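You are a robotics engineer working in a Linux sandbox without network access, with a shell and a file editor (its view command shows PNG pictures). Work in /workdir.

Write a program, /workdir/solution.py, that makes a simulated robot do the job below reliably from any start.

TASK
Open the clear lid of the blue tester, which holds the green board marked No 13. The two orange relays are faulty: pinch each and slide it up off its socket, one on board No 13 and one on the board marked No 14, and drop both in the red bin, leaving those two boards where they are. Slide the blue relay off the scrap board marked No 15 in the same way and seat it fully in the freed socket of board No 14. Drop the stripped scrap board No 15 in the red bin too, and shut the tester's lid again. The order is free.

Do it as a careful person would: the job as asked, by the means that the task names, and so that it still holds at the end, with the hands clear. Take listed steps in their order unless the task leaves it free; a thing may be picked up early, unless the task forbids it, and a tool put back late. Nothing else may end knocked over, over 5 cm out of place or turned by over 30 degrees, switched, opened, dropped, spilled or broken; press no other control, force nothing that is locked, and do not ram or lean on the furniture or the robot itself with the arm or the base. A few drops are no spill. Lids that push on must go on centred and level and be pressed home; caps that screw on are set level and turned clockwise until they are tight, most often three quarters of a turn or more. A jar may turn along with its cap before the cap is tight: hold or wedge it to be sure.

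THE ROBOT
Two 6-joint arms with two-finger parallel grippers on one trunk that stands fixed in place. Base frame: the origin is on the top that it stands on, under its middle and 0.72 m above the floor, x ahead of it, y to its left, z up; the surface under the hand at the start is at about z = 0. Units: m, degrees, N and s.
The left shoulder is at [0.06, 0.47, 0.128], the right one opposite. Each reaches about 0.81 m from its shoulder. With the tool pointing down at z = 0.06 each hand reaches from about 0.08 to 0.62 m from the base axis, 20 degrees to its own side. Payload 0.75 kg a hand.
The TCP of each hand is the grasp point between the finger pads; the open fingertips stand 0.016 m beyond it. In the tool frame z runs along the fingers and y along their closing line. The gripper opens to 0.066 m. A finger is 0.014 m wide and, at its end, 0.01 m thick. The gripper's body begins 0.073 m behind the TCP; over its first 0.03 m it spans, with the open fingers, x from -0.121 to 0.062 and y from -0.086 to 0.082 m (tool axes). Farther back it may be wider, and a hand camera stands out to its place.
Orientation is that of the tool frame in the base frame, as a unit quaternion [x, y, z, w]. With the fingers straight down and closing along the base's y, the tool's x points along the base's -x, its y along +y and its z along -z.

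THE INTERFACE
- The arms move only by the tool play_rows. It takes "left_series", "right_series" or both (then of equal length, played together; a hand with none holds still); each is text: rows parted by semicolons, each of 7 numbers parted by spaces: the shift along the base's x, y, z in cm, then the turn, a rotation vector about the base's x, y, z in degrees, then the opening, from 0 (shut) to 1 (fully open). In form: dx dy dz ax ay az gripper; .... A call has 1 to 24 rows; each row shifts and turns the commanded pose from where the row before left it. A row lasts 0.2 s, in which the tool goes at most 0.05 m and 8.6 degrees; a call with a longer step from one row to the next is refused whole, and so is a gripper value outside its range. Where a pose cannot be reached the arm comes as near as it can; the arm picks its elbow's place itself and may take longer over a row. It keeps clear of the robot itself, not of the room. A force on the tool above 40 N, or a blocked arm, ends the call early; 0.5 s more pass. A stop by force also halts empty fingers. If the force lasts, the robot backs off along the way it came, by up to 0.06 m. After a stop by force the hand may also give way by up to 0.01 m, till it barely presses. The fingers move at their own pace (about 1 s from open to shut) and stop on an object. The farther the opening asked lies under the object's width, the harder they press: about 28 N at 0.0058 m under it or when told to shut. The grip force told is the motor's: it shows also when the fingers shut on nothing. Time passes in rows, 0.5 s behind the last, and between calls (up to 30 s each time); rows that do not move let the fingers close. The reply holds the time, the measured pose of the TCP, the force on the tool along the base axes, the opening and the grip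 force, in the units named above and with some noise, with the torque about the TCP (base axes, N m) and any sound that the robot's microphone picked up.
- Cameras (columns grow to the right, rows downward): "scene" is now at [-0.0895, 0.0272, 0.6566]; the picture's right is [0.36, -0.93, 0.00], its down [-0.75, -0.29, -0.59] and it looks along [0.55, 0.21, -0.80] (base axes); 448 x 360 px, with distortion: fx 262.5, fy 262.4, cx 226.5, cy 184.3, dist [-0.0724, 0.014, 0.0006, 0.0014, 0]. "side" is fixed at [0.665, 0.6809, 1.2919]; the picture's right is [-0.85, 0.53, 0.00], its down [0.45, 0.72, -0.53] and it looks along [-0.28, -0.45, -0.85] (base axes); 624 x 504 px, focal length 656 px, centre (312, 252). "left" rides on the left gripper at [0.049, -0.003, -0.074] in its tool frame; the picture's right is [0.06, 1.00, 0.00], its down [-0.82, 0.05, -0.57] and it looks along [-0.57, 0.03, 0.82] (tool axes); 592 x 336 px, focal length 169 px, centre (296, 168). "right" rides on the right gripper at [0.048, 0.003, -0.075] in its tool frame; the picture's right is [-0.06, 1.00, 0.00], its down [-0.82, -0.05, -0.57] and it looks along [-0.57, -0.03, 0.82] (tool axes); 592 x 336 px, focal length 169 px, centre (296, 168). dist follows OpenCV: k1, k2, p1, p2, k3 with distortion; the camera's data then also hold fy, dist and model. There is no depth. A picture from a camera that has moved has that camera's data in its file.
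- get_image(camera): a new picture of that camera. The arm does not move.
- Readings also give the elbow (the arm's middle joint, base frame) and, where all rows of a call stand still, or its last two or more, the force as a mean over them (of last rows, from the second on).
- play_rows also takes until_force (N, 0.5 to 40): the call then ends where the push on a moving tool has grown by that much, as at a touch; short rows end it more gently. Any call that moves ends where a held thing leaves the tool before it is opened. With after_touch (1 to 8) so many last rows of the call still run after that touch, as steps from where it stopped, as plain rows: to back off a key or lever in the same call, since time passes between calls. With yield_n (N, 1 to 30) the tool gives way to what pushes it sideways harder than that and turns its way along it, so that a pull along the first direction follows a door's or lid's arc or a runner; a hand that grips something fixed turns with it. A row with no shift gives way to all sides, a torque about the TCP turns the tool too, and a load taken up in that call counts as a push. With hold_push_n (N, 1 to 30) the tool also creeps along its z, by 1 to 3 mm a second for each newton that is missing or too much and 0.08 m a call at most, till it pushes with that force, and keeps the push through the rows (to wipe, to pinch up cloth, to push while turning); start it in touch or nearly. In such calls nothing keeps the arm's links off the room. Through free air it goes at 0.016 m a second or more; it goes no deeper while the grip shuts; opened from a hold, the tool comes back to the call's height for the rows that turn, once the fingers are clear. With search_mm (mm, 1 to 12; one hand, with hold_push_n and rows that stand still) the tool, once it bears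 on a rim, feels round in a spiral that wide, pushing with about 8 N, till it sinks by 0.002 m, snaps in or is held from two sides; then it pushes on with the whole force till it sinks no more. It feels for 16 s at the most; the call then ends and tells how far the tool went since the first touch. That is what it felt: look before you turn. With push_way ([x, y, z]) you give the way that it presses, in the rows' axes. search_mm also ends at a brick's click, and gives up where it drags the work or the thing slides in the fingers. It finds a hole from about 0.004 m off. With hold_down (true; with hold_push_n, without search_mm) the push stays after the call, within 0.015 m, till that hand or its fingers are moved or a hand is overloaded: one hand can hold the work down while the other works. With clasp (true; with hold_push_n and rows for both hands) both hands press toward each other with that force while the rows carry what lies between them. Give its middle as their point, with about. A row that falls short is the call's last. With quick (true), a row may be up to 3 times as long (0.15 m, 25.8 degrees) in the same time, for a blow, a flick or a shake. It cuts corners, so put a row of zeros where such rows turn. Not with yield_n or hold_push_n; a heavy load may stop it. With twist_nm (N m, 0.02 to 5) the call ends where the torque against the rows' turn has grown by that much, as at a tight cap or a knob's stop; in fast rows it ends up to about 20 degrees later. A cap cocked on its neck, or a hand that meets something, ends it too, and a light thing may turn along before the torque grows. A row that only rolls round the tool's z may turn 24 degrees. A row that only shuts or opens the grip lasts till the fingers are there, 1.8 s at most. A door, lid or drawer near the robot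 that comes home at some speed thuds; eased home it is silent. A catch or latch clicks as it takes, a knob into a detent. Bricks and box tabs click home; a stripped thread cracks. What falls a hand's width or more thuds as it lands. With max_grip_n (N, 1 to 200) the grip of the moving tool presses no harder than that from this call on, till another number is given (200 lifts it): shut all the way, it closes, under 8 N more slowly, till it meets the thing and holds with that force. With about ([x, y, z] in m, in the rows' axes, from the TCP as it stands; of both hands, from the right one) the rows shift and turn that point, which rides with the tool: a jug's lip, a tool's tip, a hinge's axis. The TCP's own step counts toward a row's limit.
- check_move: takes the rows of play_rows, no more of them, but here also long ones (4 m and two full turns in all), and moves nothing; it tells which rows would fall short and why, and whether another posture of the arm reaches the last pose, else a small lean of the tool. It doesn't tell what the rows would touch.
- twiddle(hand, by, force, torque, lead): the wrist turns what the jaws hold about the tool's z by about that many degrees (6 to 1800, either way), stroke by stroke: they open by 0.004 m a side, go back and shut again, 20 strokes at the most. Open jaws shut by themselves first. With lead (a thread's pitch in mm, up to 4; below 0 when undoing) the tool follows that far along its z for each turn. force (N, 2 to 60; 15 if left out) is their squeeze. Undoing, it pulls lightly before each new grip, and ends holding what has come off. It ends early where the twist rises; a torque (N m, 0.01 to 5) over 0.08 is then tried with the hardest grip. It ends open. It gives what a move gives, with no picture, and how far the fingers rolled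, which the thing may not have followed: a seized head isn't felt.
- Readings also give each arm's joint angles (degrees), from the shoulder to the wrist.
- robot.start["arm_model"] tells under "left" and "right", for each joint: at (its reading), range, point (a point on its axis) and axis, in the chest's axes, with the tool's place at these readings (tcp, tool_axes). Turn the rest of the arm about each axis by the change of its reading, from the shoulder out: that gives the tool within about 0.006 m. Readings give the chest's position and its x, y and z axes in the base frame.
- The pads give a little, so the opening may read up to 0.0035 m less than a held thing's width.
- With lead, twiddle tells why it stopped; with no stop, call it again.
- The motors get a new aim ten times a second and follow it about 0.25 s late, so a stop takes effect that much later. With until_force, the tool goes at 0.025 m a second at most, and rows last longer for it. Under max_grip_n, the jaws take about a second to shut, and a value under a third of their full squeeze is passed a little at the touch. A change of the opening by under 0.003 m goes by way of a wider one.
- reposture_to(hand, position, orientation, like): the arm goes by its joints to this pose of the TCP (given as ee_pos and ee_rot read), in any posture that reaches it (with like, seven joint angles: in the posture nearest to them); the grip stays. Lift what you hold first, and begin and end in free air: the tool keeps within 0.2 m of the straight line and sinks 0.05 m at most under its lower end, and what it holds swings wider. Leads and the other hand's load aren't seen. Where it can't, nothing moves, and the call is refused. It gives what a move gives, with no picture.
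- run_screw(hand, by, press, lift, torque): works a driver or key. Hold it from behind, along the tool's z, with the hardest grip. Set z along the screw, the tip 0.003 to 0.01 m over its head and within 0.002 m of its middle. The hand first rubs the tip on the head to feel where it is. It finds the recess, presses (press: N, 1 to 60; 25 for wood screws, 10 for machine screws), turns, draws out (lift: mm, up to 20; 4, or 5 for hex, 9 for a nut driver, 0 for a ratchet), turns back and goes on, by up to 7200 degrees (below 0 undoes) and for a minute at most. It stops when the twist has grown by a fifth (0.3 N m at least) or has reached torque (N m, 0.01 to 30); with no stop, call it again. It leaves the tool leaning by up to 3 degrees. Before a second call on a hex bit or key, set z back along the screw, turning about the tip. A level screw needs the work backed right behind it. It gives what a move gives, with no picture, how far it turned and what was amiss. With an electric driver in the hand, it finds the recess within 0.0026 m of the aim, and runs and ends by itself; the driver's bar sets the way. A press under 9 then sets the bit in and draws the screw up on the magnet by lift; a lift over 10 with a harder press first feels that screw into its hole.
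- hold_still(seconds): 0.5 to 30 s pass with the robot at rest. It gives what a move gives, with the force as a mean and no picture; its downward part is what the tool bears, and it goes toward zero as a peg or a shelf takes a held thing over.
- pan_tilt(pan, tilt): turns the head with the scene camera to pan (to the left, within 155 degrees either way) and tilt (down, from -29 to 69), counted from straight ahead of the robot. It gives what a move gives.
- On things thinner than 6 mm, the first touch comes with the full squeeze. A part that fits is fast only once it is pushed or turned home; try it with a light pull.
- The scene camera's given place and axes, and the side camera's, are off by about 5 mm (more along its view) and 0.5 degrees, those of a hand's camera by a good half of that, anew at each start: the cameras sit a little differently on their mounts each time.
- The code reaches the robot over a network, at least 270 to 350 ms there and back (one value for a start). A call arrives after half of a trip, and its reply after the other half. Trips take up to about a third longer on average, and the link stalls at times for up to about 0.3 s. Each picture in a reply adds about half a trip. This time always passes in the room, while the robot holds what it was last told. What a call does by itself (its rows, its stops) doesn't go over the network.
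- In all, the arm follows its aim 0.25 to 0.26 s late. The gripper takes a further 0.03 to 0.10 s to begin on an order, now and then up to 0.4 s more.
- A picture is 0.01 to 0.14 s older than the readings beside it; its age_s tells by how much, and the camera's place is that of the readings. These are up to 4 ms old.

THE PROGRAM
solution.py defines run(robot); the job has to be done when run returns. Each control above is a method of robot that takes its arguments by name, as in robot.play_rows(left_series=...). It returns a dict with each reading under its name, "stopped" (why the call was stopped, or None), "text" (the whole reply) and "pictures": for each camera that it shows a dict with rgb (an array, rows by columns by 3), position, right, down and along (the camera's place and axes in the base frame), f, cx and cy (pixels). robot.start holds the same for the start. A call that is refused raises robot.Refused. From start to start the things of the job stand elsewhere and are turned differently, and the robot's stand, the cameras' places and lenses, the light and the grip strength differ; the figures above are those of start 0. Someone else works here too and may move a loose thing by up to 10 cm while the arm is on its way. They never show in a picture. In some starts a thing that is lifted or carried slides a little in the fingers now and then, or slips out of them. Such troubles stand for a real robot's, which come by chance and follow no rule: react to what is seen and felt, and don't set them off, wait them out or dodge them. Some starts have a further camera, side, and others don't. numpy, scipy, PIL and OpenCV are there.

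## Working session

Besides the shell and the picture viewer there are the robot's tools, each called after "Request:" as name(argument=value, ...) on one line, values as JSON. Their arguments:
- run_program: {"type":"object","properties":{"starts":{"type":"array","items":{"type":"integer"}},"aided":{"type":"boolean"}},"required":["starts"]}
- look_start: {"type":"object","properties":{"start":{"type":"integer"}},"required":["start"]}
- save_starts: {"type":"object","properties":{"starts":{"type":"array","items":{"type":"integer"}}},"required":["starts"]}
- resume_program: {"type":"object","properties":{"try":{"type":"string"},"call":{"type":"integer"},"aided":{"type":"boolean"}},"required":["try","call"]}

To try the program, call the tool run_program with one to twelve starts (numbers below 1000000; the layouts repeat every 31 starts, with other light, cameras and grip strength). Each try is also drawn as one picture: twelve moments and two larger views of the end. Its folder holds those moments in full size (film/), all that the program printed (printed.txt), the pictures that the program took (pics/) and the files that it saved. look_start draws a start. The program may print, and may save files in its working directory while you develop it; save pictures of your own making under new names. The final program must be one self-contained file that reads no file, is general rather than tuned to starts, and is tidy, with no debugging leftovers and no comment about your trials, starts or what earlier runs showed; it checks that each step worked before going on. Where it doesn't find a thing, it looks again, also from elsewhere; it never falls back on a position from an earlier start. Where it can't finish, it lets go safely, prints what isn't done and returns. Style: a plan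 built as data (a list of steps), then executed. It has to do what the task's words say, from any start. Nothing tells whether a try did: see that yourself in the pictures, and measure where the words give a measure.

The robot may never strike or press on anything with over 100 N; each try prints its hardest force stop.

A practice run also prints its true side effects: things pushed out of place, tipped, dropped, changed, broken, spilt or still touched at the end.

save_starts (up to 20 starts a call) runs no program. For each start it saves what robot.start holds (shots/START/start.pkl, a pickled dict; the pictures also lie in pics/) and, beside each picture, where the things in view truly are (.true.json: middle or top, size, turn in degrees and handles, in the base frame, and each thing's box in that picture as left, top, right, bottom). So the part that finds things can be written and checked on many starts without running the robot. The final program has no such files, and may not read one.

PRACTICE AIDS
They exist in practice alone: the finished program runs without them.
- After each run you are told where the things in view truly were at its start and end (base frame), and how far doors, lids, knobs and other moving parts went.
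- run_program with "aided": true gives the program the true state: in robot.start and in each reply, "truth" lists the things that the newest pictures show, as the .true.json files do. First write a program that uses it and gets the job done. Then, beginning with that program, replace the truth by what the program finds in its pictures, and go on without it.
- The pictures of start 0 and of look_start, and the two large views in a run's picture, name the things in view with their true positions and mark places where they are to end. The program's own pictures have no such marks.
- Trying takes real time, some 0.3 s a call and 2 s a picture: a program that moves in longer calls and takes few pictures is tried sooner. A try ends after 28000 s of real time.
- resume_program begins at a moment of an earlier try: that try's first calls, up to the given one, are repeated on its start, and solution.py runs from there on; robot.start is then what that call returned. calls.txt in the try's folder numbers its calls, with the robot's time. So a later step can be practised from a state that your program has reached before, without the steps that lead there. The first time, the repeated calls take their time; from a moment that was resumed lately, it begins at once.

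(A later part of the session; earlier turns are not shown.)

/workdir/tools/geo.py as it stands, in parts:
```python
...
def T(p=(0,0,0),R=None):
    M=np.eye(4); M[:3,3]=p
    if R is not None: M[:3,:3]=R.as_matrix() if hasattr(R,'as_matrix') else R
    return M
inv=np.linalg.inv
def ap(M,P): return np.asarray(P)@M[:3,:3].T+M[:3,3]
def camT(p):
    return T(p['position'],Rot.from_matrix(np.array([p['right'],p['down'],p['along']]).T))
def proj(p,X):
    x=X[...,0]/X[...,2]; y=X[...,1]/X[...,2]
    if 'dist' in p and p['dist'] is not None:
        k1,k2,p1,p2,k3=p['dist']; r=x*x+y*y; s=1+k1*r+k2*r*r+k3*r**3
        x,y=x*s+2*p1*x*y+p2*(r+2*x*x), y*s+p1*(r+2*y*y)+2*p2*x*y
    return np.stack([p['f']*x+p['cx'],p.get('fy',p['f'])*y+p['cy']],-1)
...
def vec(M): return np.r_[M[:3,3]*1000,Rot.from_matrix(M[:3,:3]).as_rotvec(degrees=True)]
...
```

View /workdir/view/a.png

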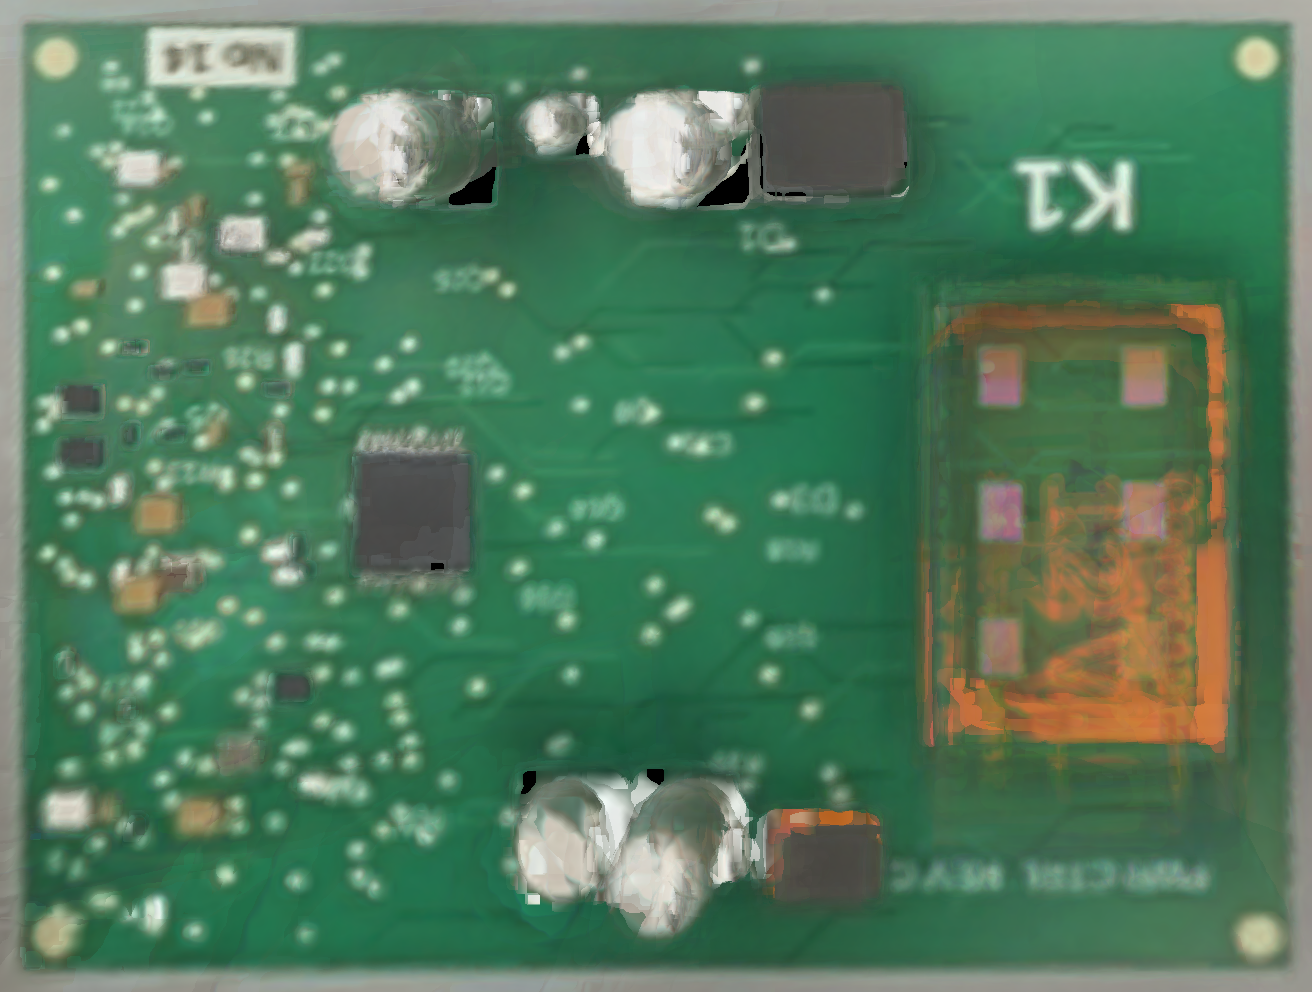

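```bash
cd /workdir; cat > tools/t5.py <<'E'
from geo import *
ims=[]
for i in range(40):
    s=pickle.load(open(f'shots/{i}/start.pkl','rb')); p=s['pictures']['left']
    E=T(s['left_ee_pos'],Rot.from_quat(s['left_ee_rot'])); X=inv(E)@camT(p)
    print(i,vec(X).round(1),p['f'],p['cx'],p['cy'],p['rgb'].shape,s['left_opening'], 'scene',s['pictures']['scene']['f'],s['pictures']['scene']['position'], s['pictures']['scene']['rgb'].shape)
    if i<12:
        im=cv2.resize(p['rgb'][100:200,200:400,::-1],None,fx=3,fy=3,interpolation=cv2.INTER_CUBIC)
        o=s['left_opening']/2
        for P in ([.007,o,.016],[-.007,o,.016],[.007,-o,.016],[-.007,-o,.016],[0,o,0],[0,-o,0]):
            u=(proj(p,ap(inv(X),np.array(P)))-[200,100])*3; cv2.circle(im,tuple(u.astype(int)),2,(0,255,255),-1)
        ims.append(im)
cv2.imwrite('view/a.png',np.vstack([np.hstack(ims[k:k+3]) for k in range(0,12,3)]))
E
python3 tools/t5.py
```

```text
0 [ 49.4  -1.8 -74.6 -28.  -26.5  83.6] 169.2 296.0 168.0 (336, 592, 3) 0.0657 scene 262.5 [-0.0895  0.0272  0.6566] (360, 448, 3)
1 [ 47.6  -1.1 -75.5 -28.  -26.4  83.7] 169.2 296.0 168.0 (336, 592, 3) 0.066 scene 196.3 [-0.0832  0.0307  0.6666] (360, 448, 3)
2 [ 48.3  -3.7 -75.5 -28.1 -26.5  83.5] 169.2 296.0 168.0 (336, 592, 3) 0.0659 scene 221.6 [-0.0818  0.0103  0.661 ] (360, 448, 3)
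3 [ 47.7  -1.6 -75.4 -28.  -26.5  83.6] 169.2 296.0 168.0 (336, 592, 3) 0.066 scene 241.2 [-0.0912  0.0323  0.657 ] (360, 448, 3)
4 [ 46.2  -3.5 -75.6 -28.1 -26.5  83.7] 169.2 296.0 168.0 (336, 592, 3) 0.0659 scene 197.0 [-0.0928  0.0196  0.6502] (360, 448, 3)
5 [ 46.4  -2.1 -75.4 -28.1 -26.4  83.6] 169.2 296.0 168.0 (336, 592, 3) 0.0659 scene 258.9 [-0.091   0.0263  0.6544] (360, 448, 3)
6 [ 48.9  -3.  -75.4 -28.1 -26.5  83.7] 169.2 296.0 168.0 (336, 592, 3) 0.066 scene 217.9 [-0.096   0.0135  0.6456] (360, 448, 3)
7 [ 48.7  -3.7 -75.6 -28.2 -26.5  83.6] 169.2 296.0 168.0 (336, 592, 3) 0.066 scene 257.1 [-0.0923  0.0266  0.6531] (360, 448, 3)
8 [ 48.8  -2.1 -75.5 -28.1 -26.4  83.6] 169.2 296.0 168.0 (336, 592, 3) 0.066 scene 252.2 [-0.0835  0.0265  0.6638] (360, 448, 3)
9 [ 46.5  -1.8 -75.5 -28.1 -26.3  83.6] 169.2 296.0 168.0 (336, 592, 3) 0.066 scene 256.5 [-0.0864  0.0275  0.6604] (360, 448, 3)
10 [ 46.7  -2.5 -75.3 -28.1 -26.6  83.6] 169.2 296.0 168.0 (336, 592, 3) 0.0658 scene 246.8 [-0.0893  0.029   0.6574] (360, 448, 3)
11 [ 48.6  -3.4 -75.4 -28.1 -26.5  83.5] 169.2 296.0 168.0 (336, 592, 3) 0.066 scene 247.7 [-0.0852  0.0298  0.6633] (360, 448, 3)
12 [ 49.1  -2.  -75.5 -28.  -26.5  83.6] 169.2 296.0 168.0 (336, 592, 3) 0.066 scene 201.3 [-0.092   0.019   0.6507] (360, 448, 3)
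13 [ 46.4  -2.1 -75.7 -28.1 -26.5  83.6] 169.2 296.0 168.0 (336, 592, 3) 0.0659 scene 208.4 [-0.0867  0.0195  0.6568] (360, 448, 3)
14 [ 46.4  -3.3 -75.6 -28.2 -26.6  83.6] 169.2 296.0 168.0 (336, 592, 3) 0.0661 scene 214.4 [-0.0877  0.0112  0.6536] (360, 448, 3)
15 [ 47.9  -4.4 -75.5 -28.1 -26.3  83.6] 169.2 296.0 168.0 (336, 592, 3) 0.0662 scene 192.8 [-0.0816  0.0215  0.6645] (360, 448, 3)
16 [ 46.3  -2.9 -75.6 -28.1 -26.5  83.6] 169.2 296.0 168.0 (336, 592, 3) 0.0662 scene 253.7 [-0.0855  0.0222  0.6593] (360, 448, 3)
17 [ 48.1  -1.9 -75.4 -28.2 -26.5  83.7] 169.2 296.0 168.0 (336, 592, 3) 0.0658 scene 194.3 [-0.09    0.0168  0.6523] (360, 448, 3)
18 [ 48.9  -2.3 -75.4 -27.9 -26.5  83.6] 169.2 296.0 168.0 (336, 592, 3) 0.0661 scene 255.6 [-0.0884  0.0283  0.6583] (360, 448, 3)
19 [ 47.3  -4.3 -75.3 -28.1 -26.5  83.6] 169.2 296.0 168.0 (336, 592, 3) 0.0664 scene 203.8 [-0.0972  0.0334  0.6513] (360, 448, 3)
20 [ 48.7  -1.3 -75.5 -28.1 -26.6  83.6] 169.2 296.0 168.0 (336, 592, 3) 0.066 scene 207.8 [-0.0853  0.024   0.6603] (360, 448, 3)
21 [ 47.5  -3.6 -75.4 -28.  -26.5  83.6] 169.2 296.0 168.0 (336, 592, 3) 0.0661 scene 255.1 [-0.093   0.0289  0.6533] (360, 448, 3)
22 [ 46.9  -1.7 -75.3 -28.2 -26.6  83.5] 169.2 296.0 168.0 (336, 592, 3) 0.0662 scene 216.0 [-0.0762  0.014   0.6706] (360, 448, 3)
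23 [ 47.   -1.5 -75.5 -28.1 -26.5  83.5] 169.2 296.0 168.0 (336, 592, 3) 0.066 scene 226.2 [-0.0787  0.0115  0.6658] (360, 448, 3)
24 [ 48.5  -2.9 -75.5 -27.9 -26.5  83.6] 169.2 296.0 168.0 (336, 592, 3) 0.0657 scene 240.6 [-0.0902  0.0328  0.6584] (360, 448, 3)
25 [ 46.4  -3.  -75.4 -28.1 -26.5  83.6] 169.2 296.0 168.0 (336, 592, 3) 0.066 scene 248.6 [-0.081   0.0106  0.6621] (360, 448, 3)
26 [ 46.   -2.8 -75.5 -28.  -26.5  83.6] 169.2 296.0 168.0 (336, 592, 3) 0.066 scene 257.0 [-0.0919  0.0149  0.6499] (360, 448, 3)
27 [ 48.9  -3.8 -75.4 -28.1 -26.5  83.6] 169.2 296.0 168.0 (336, 592, 3) 0.0659 scene 229.4 [-0.089   0.0241  0.6558] (360, 448, 3)
28 [ 47.   -4.2 -75.5 -27.9 -26.4  83.7] 169.2 296.0 168.0 (336, 592, 3) 0.0659 scene 249.4 [-0.0882  0.0236  0.6565] (360, 448, 3)
29 [ 49.1  -3.3 -75.6 -28.3 -26.4  83.6] 169.2 296.0 168.0 (336, 592, 3) 0.066 scene 214.6 [-0.0933  0.0262  0.652 ] (360, 448, 3)
30 [ 48.7  -2.3 -75.7 -28.2 -26.3  83.6] 169.2 296.0 168.0 (336, 592, 3) 0.0659 scene 237.0 [-0.0852  0.0239  0.6604] (360, 448, 3)
31 [ 46.8  -3.5 -75.5 -28.1 -26.5  83.6] 169.2 296.0 168.0 (336, 592, 3) 0.0658 scene 197.7 [-0.0787  0.0167  0.6671] (360, 448, 3)
32 [ 47.9  -1.6 -75.4 -28.1 -26.5  83.5] 169.2 296.0 168.0 (336, 592, 3) 0.0658 scene 257.0 [-0.086   0.0119  0.6557] (360, 448, 3)
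33 [ 47.4  -3.9 -75.4 -28.1 -26.4  83.7] 169.2 296.0 168.0 (336, 592, 3) 0.0659 scene 223.0 [-0.0832  0.0134  0.6597] (360, 448, 3)
34 [ 46.2  -2.1 -75.7 -28.  -26.5  83.5] 169.2 296.0 168.0 (336, 592, 3) 0.066 scene 212.8 [-0.085   0.0299  0.6636] (360, 448, 3)
35 [ 46.4  -3.  -75.7 -28.1 -26.4  83.7] 169.2 296.0 168.0 (336, 592, 3) 0.0661 scene 212.1 [-0.0925  0.0256  0.6524] (360, 448, 3)
36 [ 48.6  -3.8 -75.5 -28.1 -26.4  83.7] 169.2 296.0 168.0 (336, 592, 3) 0.0662 scene 229.8 [-0.0841  0.0175  0.6594] (360, 448, 3)
37 [ 47.4  -4.3 -75.4 -28.1 -26.5  83.6] 169.2 296.0 168.0 (336, 592, 3) 0.0662 scene 217.8 [-0.0911  0.0141  0.6505] (360, 448, 3)
38 [ 47.8  -4.4 -75.9 -28.  -26.6  83.7] 169.2 296.0 168.0 (336, 592, 3) 0.0658 scene 192.1 [-0.0977  0.0334  0.6509] (360, 448, 3)
39 [ 47.8  -1.8 -75.1 -28.  -26.4  83.7] 169.2 296.0 168.0 (336, 592, 3) 0.066 scene 256.9 [-0.0816  0.0284  0.6677] (360, 448, 3)
```

View /workdir/view/a.png

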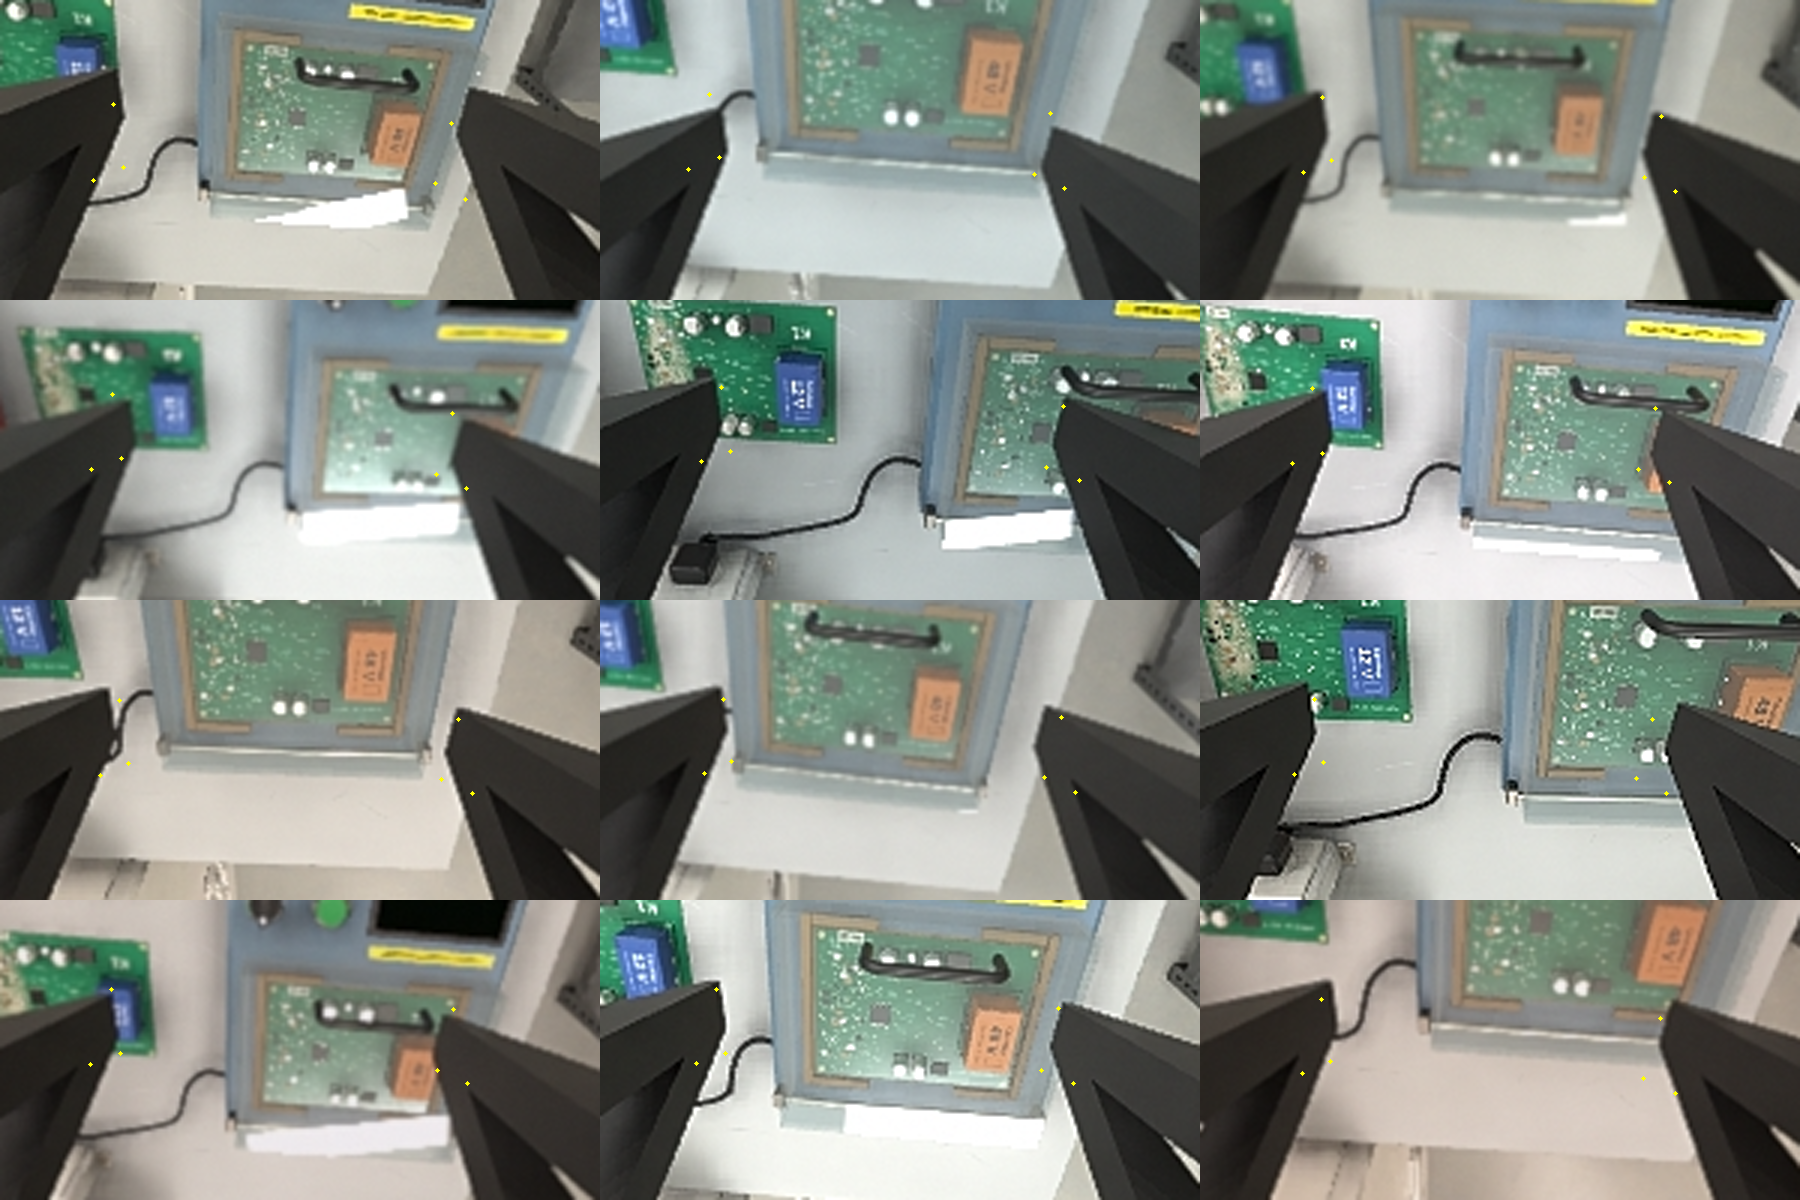

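```bash
cd /workdir; P=runs/006_start0/pics; ls $P/*_left.png | tail -5; python3 - <<'E'
import cv2,glob,numpy as np
fs=sorted(glob.glob('runs/006_start0/pics/*_left.png'))[-5:]
o=[]
for f in (fs[0],fs[2],fs[4]):
    im=cv2.imread(f)[100:]; im=(255*(im/255.)**.55).astype(np.uint8); o.append(cv2.resize(im,None,fx=2.5,fy=2.5,interpolation=cv2.INTER_CUBIC))
cv2.imwrite('view/a.png',np.vstack(o))
E
```

```text
runs/006_start0/pics/168_left.png
runs/006_start0/pics/171_left.png
runs/006_start0/pics/174_left.png
runs/006_start0/pics/178_left.png
runs/006_start0/pics/181_left.png
```

View /workdir/view/a.png

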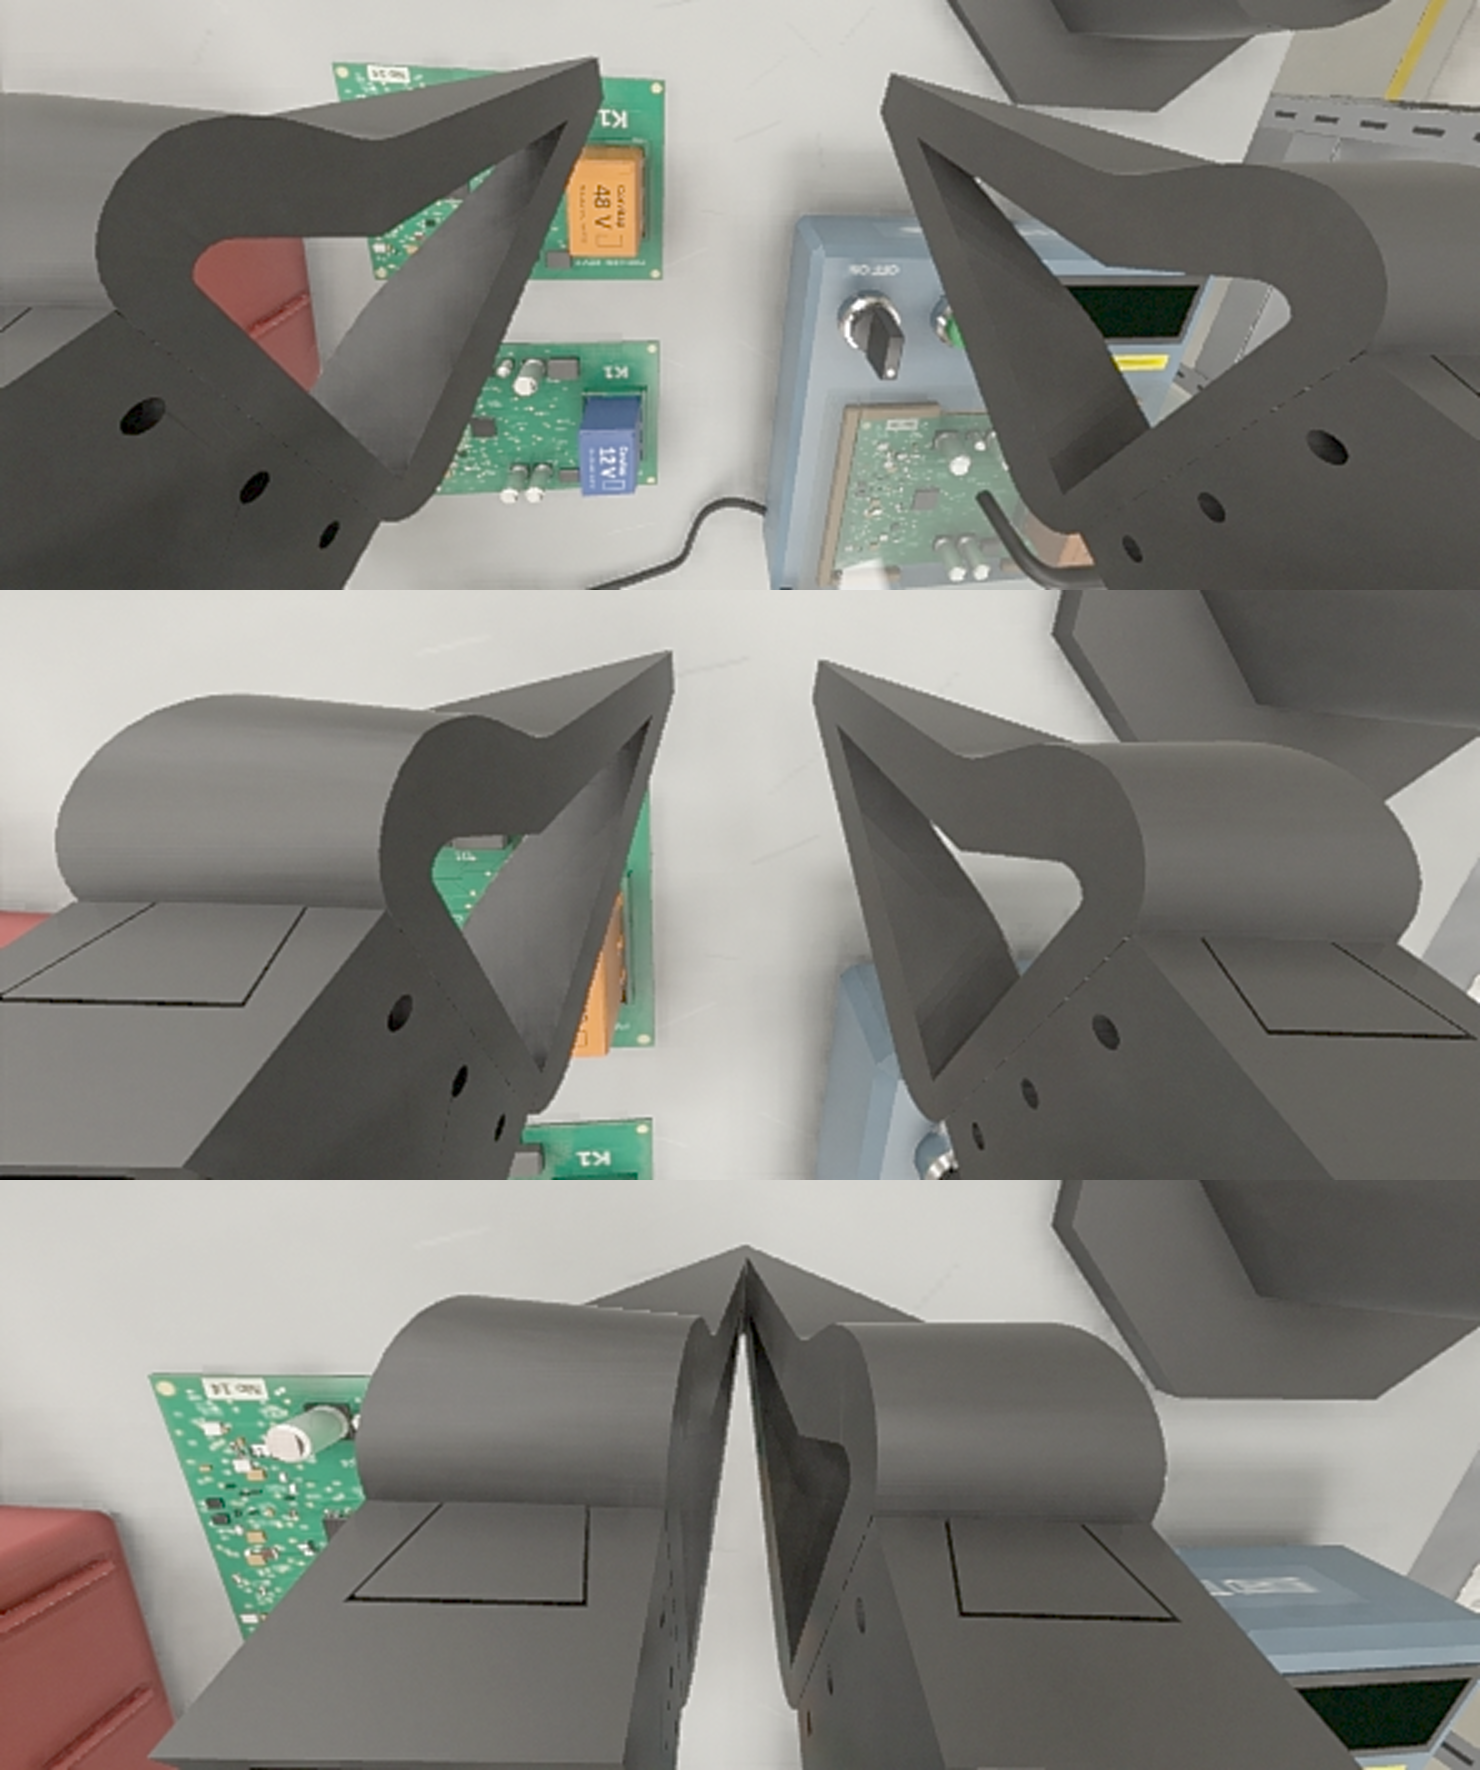

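```bash
cd /workdir; ls; ls tools runs view | head -100; cat tools/geo.py; cat tools/kin.py
```

```text
body.py
explib.py
explib2.py
pics
runs
shots
solution.py
start0
tools
view
runs:
003_start0
004_start0
005_start0
006_start0
006_start1
006_start3

tools:
geo.py
kin.py
m.py
mont.py
summ.py
t1.py
t2.py
t3.py
t4.py
t5.py

view:
V.pkl
a.png
b.png
m1.png
import numpy as np, cv2, pickle
from scipy.spatial.transform import Rotation as Rot
from scipy.ndimage import map_coordinates
from scipy.optimize import least_squares
np.set_printoptions(precision=4, suppress=True, linewidth=200)
def T(p=(0,0,0),R=None):
    M=np.eye(4); M[:3,3]=p
    if R is not None: M[:3,:3]=R.as_matrix() if hasattr(R,'as_matrix') else R
    return M
inv=np.linalg.inv
def ap(M,P): return np.asarray(P)@M[:3,:3].T+M[:3,3]
def camT(p):
    return T(p['position'],Rot.from_matrix(np.array([p['right'],p['down'],p['along']]).T))
def proj(p,X):
    x=X[...,0]/X[...,2]; y=X[...,1]/X[...,2]
    if 'dist' in p and p['dist'] is not None:
        k1,k2,p1,p2,k3=p['dist']; r=x*x+y*y; s=1+k1*r+k2*r*r+k3*r**3
        x,y=x*s+2*p1*x*y+p2*(r+2*x*x), y*s+p1*(r+2*y*y)+2*p2*x*y
    return np.stack([p['f']*x+p['cx'],p.get('fy',p['f'])*y+p['cy']],-1)
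def dT(v): return T(v[:3],Rot.from_rotvec(v[3:]))
def vec(M): return np.r_[M[:3,3]*1000,Rot.from_matrix(M[:3,:3]).as_rotvec(degrees=True)]
def samp(im,uv,order=1): return map_coordinates(im,[uv[...,1]-.5,uv[...,0]-.5],order=order,mode='constant',cval=np.nan)
def rectify(p,M,xr,yr,z,res):
    xs=np.arange(xr[0],xr[1],res)+res/2; ys=np.arange(yr[0],yr[1],res)+res/2
    X,Y=np.meshgrid(xs,ys,indexing='ij'); P=np.stack([X,Y,X*0+z],-1)
    uv=(proj(p,ap(M,P))-.5).astype(np.float32)
    return cv2.remap(p['rgb'],uv[...,0],uv[...,1],cv2.INTER_CUBIC)
def edgefit(p,M,hx=.059,hy=.079,th=.0016,ranges=(25,12,5,3,3)):
    rgb=p['rgb'].astype(float); g=rgb[...,1]-rgb[...,0]; lum=rgb.max(2)
    for rg in ranges:
        c=inv(M)[:3,3]; pts=[];dirs=[];outs=[]
        for n,d,h,l in (((1,0,0),(0,1,0),hx,hy),((-1,0,0),(0,1,0),hx,hy),((0,1,0),(1,0,0),hy,hx),((0,-1,0),(1,0,0),hy,hx)):
            n=np.array(n,float);d=np.array(d,float); z=0 if c@n>h else th
            for s in np.linspace(-l*.95,l*.95,50): pts.append(n*h+d*s+[0,0,z]);dirs.append(d);outs.append(n)
        pts,dirs,outs=map(np.array,(pts,dirs,outs))
        u=proj(p,ap(M,pts)); t=proj(p,ap(M,pts+dirs*1e-4))-u; o=proj(p,ap(M,pts+outs*1e-4))-u
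        n=np.c_[t[:,1],-t[:,0]]; n/=np.linalg.norm(n,axis=1)[:,None]; n*=np.sign((n*o).sum(1))[:,None]
        ss=np.arange(-rg-2,rg+2.01,.25); Q=u[:,None]+n[:,None]*ss[None,:,None]
        pr=samp(g,Q); lm=samp(lum,Q)
        sc=pr[:,:-8]-pr[:,8:]; sc[~(lm[:,8:]>70)]=0; sc=np.nan_to_num(sc)
        k=sc.argmax(1); ok=sc.max(1)>25
        off=[]
        for i in range(len(k)):
            w=np.clip(sc[i,max(0,k[i]-6):k[i]+7]-sc[i,k[i]]*.5,0,None); off.append((w*ss[4:-4][max(0,k[i]-6):k[i]+7]).sum()/(w.sum()+1e-9))
        tg=u+n*np.array(off)[:,None]
        f=lambda v:((proj(p,ap(M@dT(v),pts[ok]))-tg[ok])*n[ok]).sum(1)
        r=least_squares(f,np.zeros(6),loss='cauchy',f_scale=max(.4,rg/8),x_scale=[.001]*3+[.01]*3); M=M@dT(r.x)
    return M,np.median(np.abs(r.fun)),ok.sum()
from geo import *
class Kin:
    def __init__(s,m,chest=(0,0,0.128)):
        k=[i for i,a in enumerate(m['axis']) if np.linalg.norm(a)>.5]; s.k=k
        s.ax=np.array(m['axis'])[k]; s.ax/=np.linalg.norm(s.ax,axis=1)[:,None]
        s.pt=np.array(m['point'])[k]+chest; s.q0=np.radians(m['at'])[k]
        s.T0=T(np.array(m['tcp'])+chest,Rot.from_matrix(np.array(m['tool_axes']).T))
    def fk(s,q,jac=False):
        M=np.eye(4); A=[];P=[]
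        for a,p,d in zip(s.ax,s.pt,q-s.q0):
            A.append(M[:3,:3]@a); P.append(ap(M,p))
            R=cv2.Rodrigues(a*d)[0]; M=M@T(p-R@p,R)
        M=M@s.T0
        if jac:
            A=np.array(A); return M,np.vstack([np.cross(A,M[:3,3]-np.array(P)).T,A.T])
        return M
    def ik(s,G,q):
        q=q.copy()
        for _ in range(50):
            M,J=s.fk(q,True); e=np.r_[G[:3,3]-M[:3,3],Rot.from_matrix(G[:3,:3]@M[:3,:3].T).as_rotvec()]
            if np.abs(e).max()<1e-6: break
            d=np.linalg.solve(J.T@J+1e-5*np.eye(6),J.T@e); q+=d*min(1,.3/np.abs(d).max())
        return q
```

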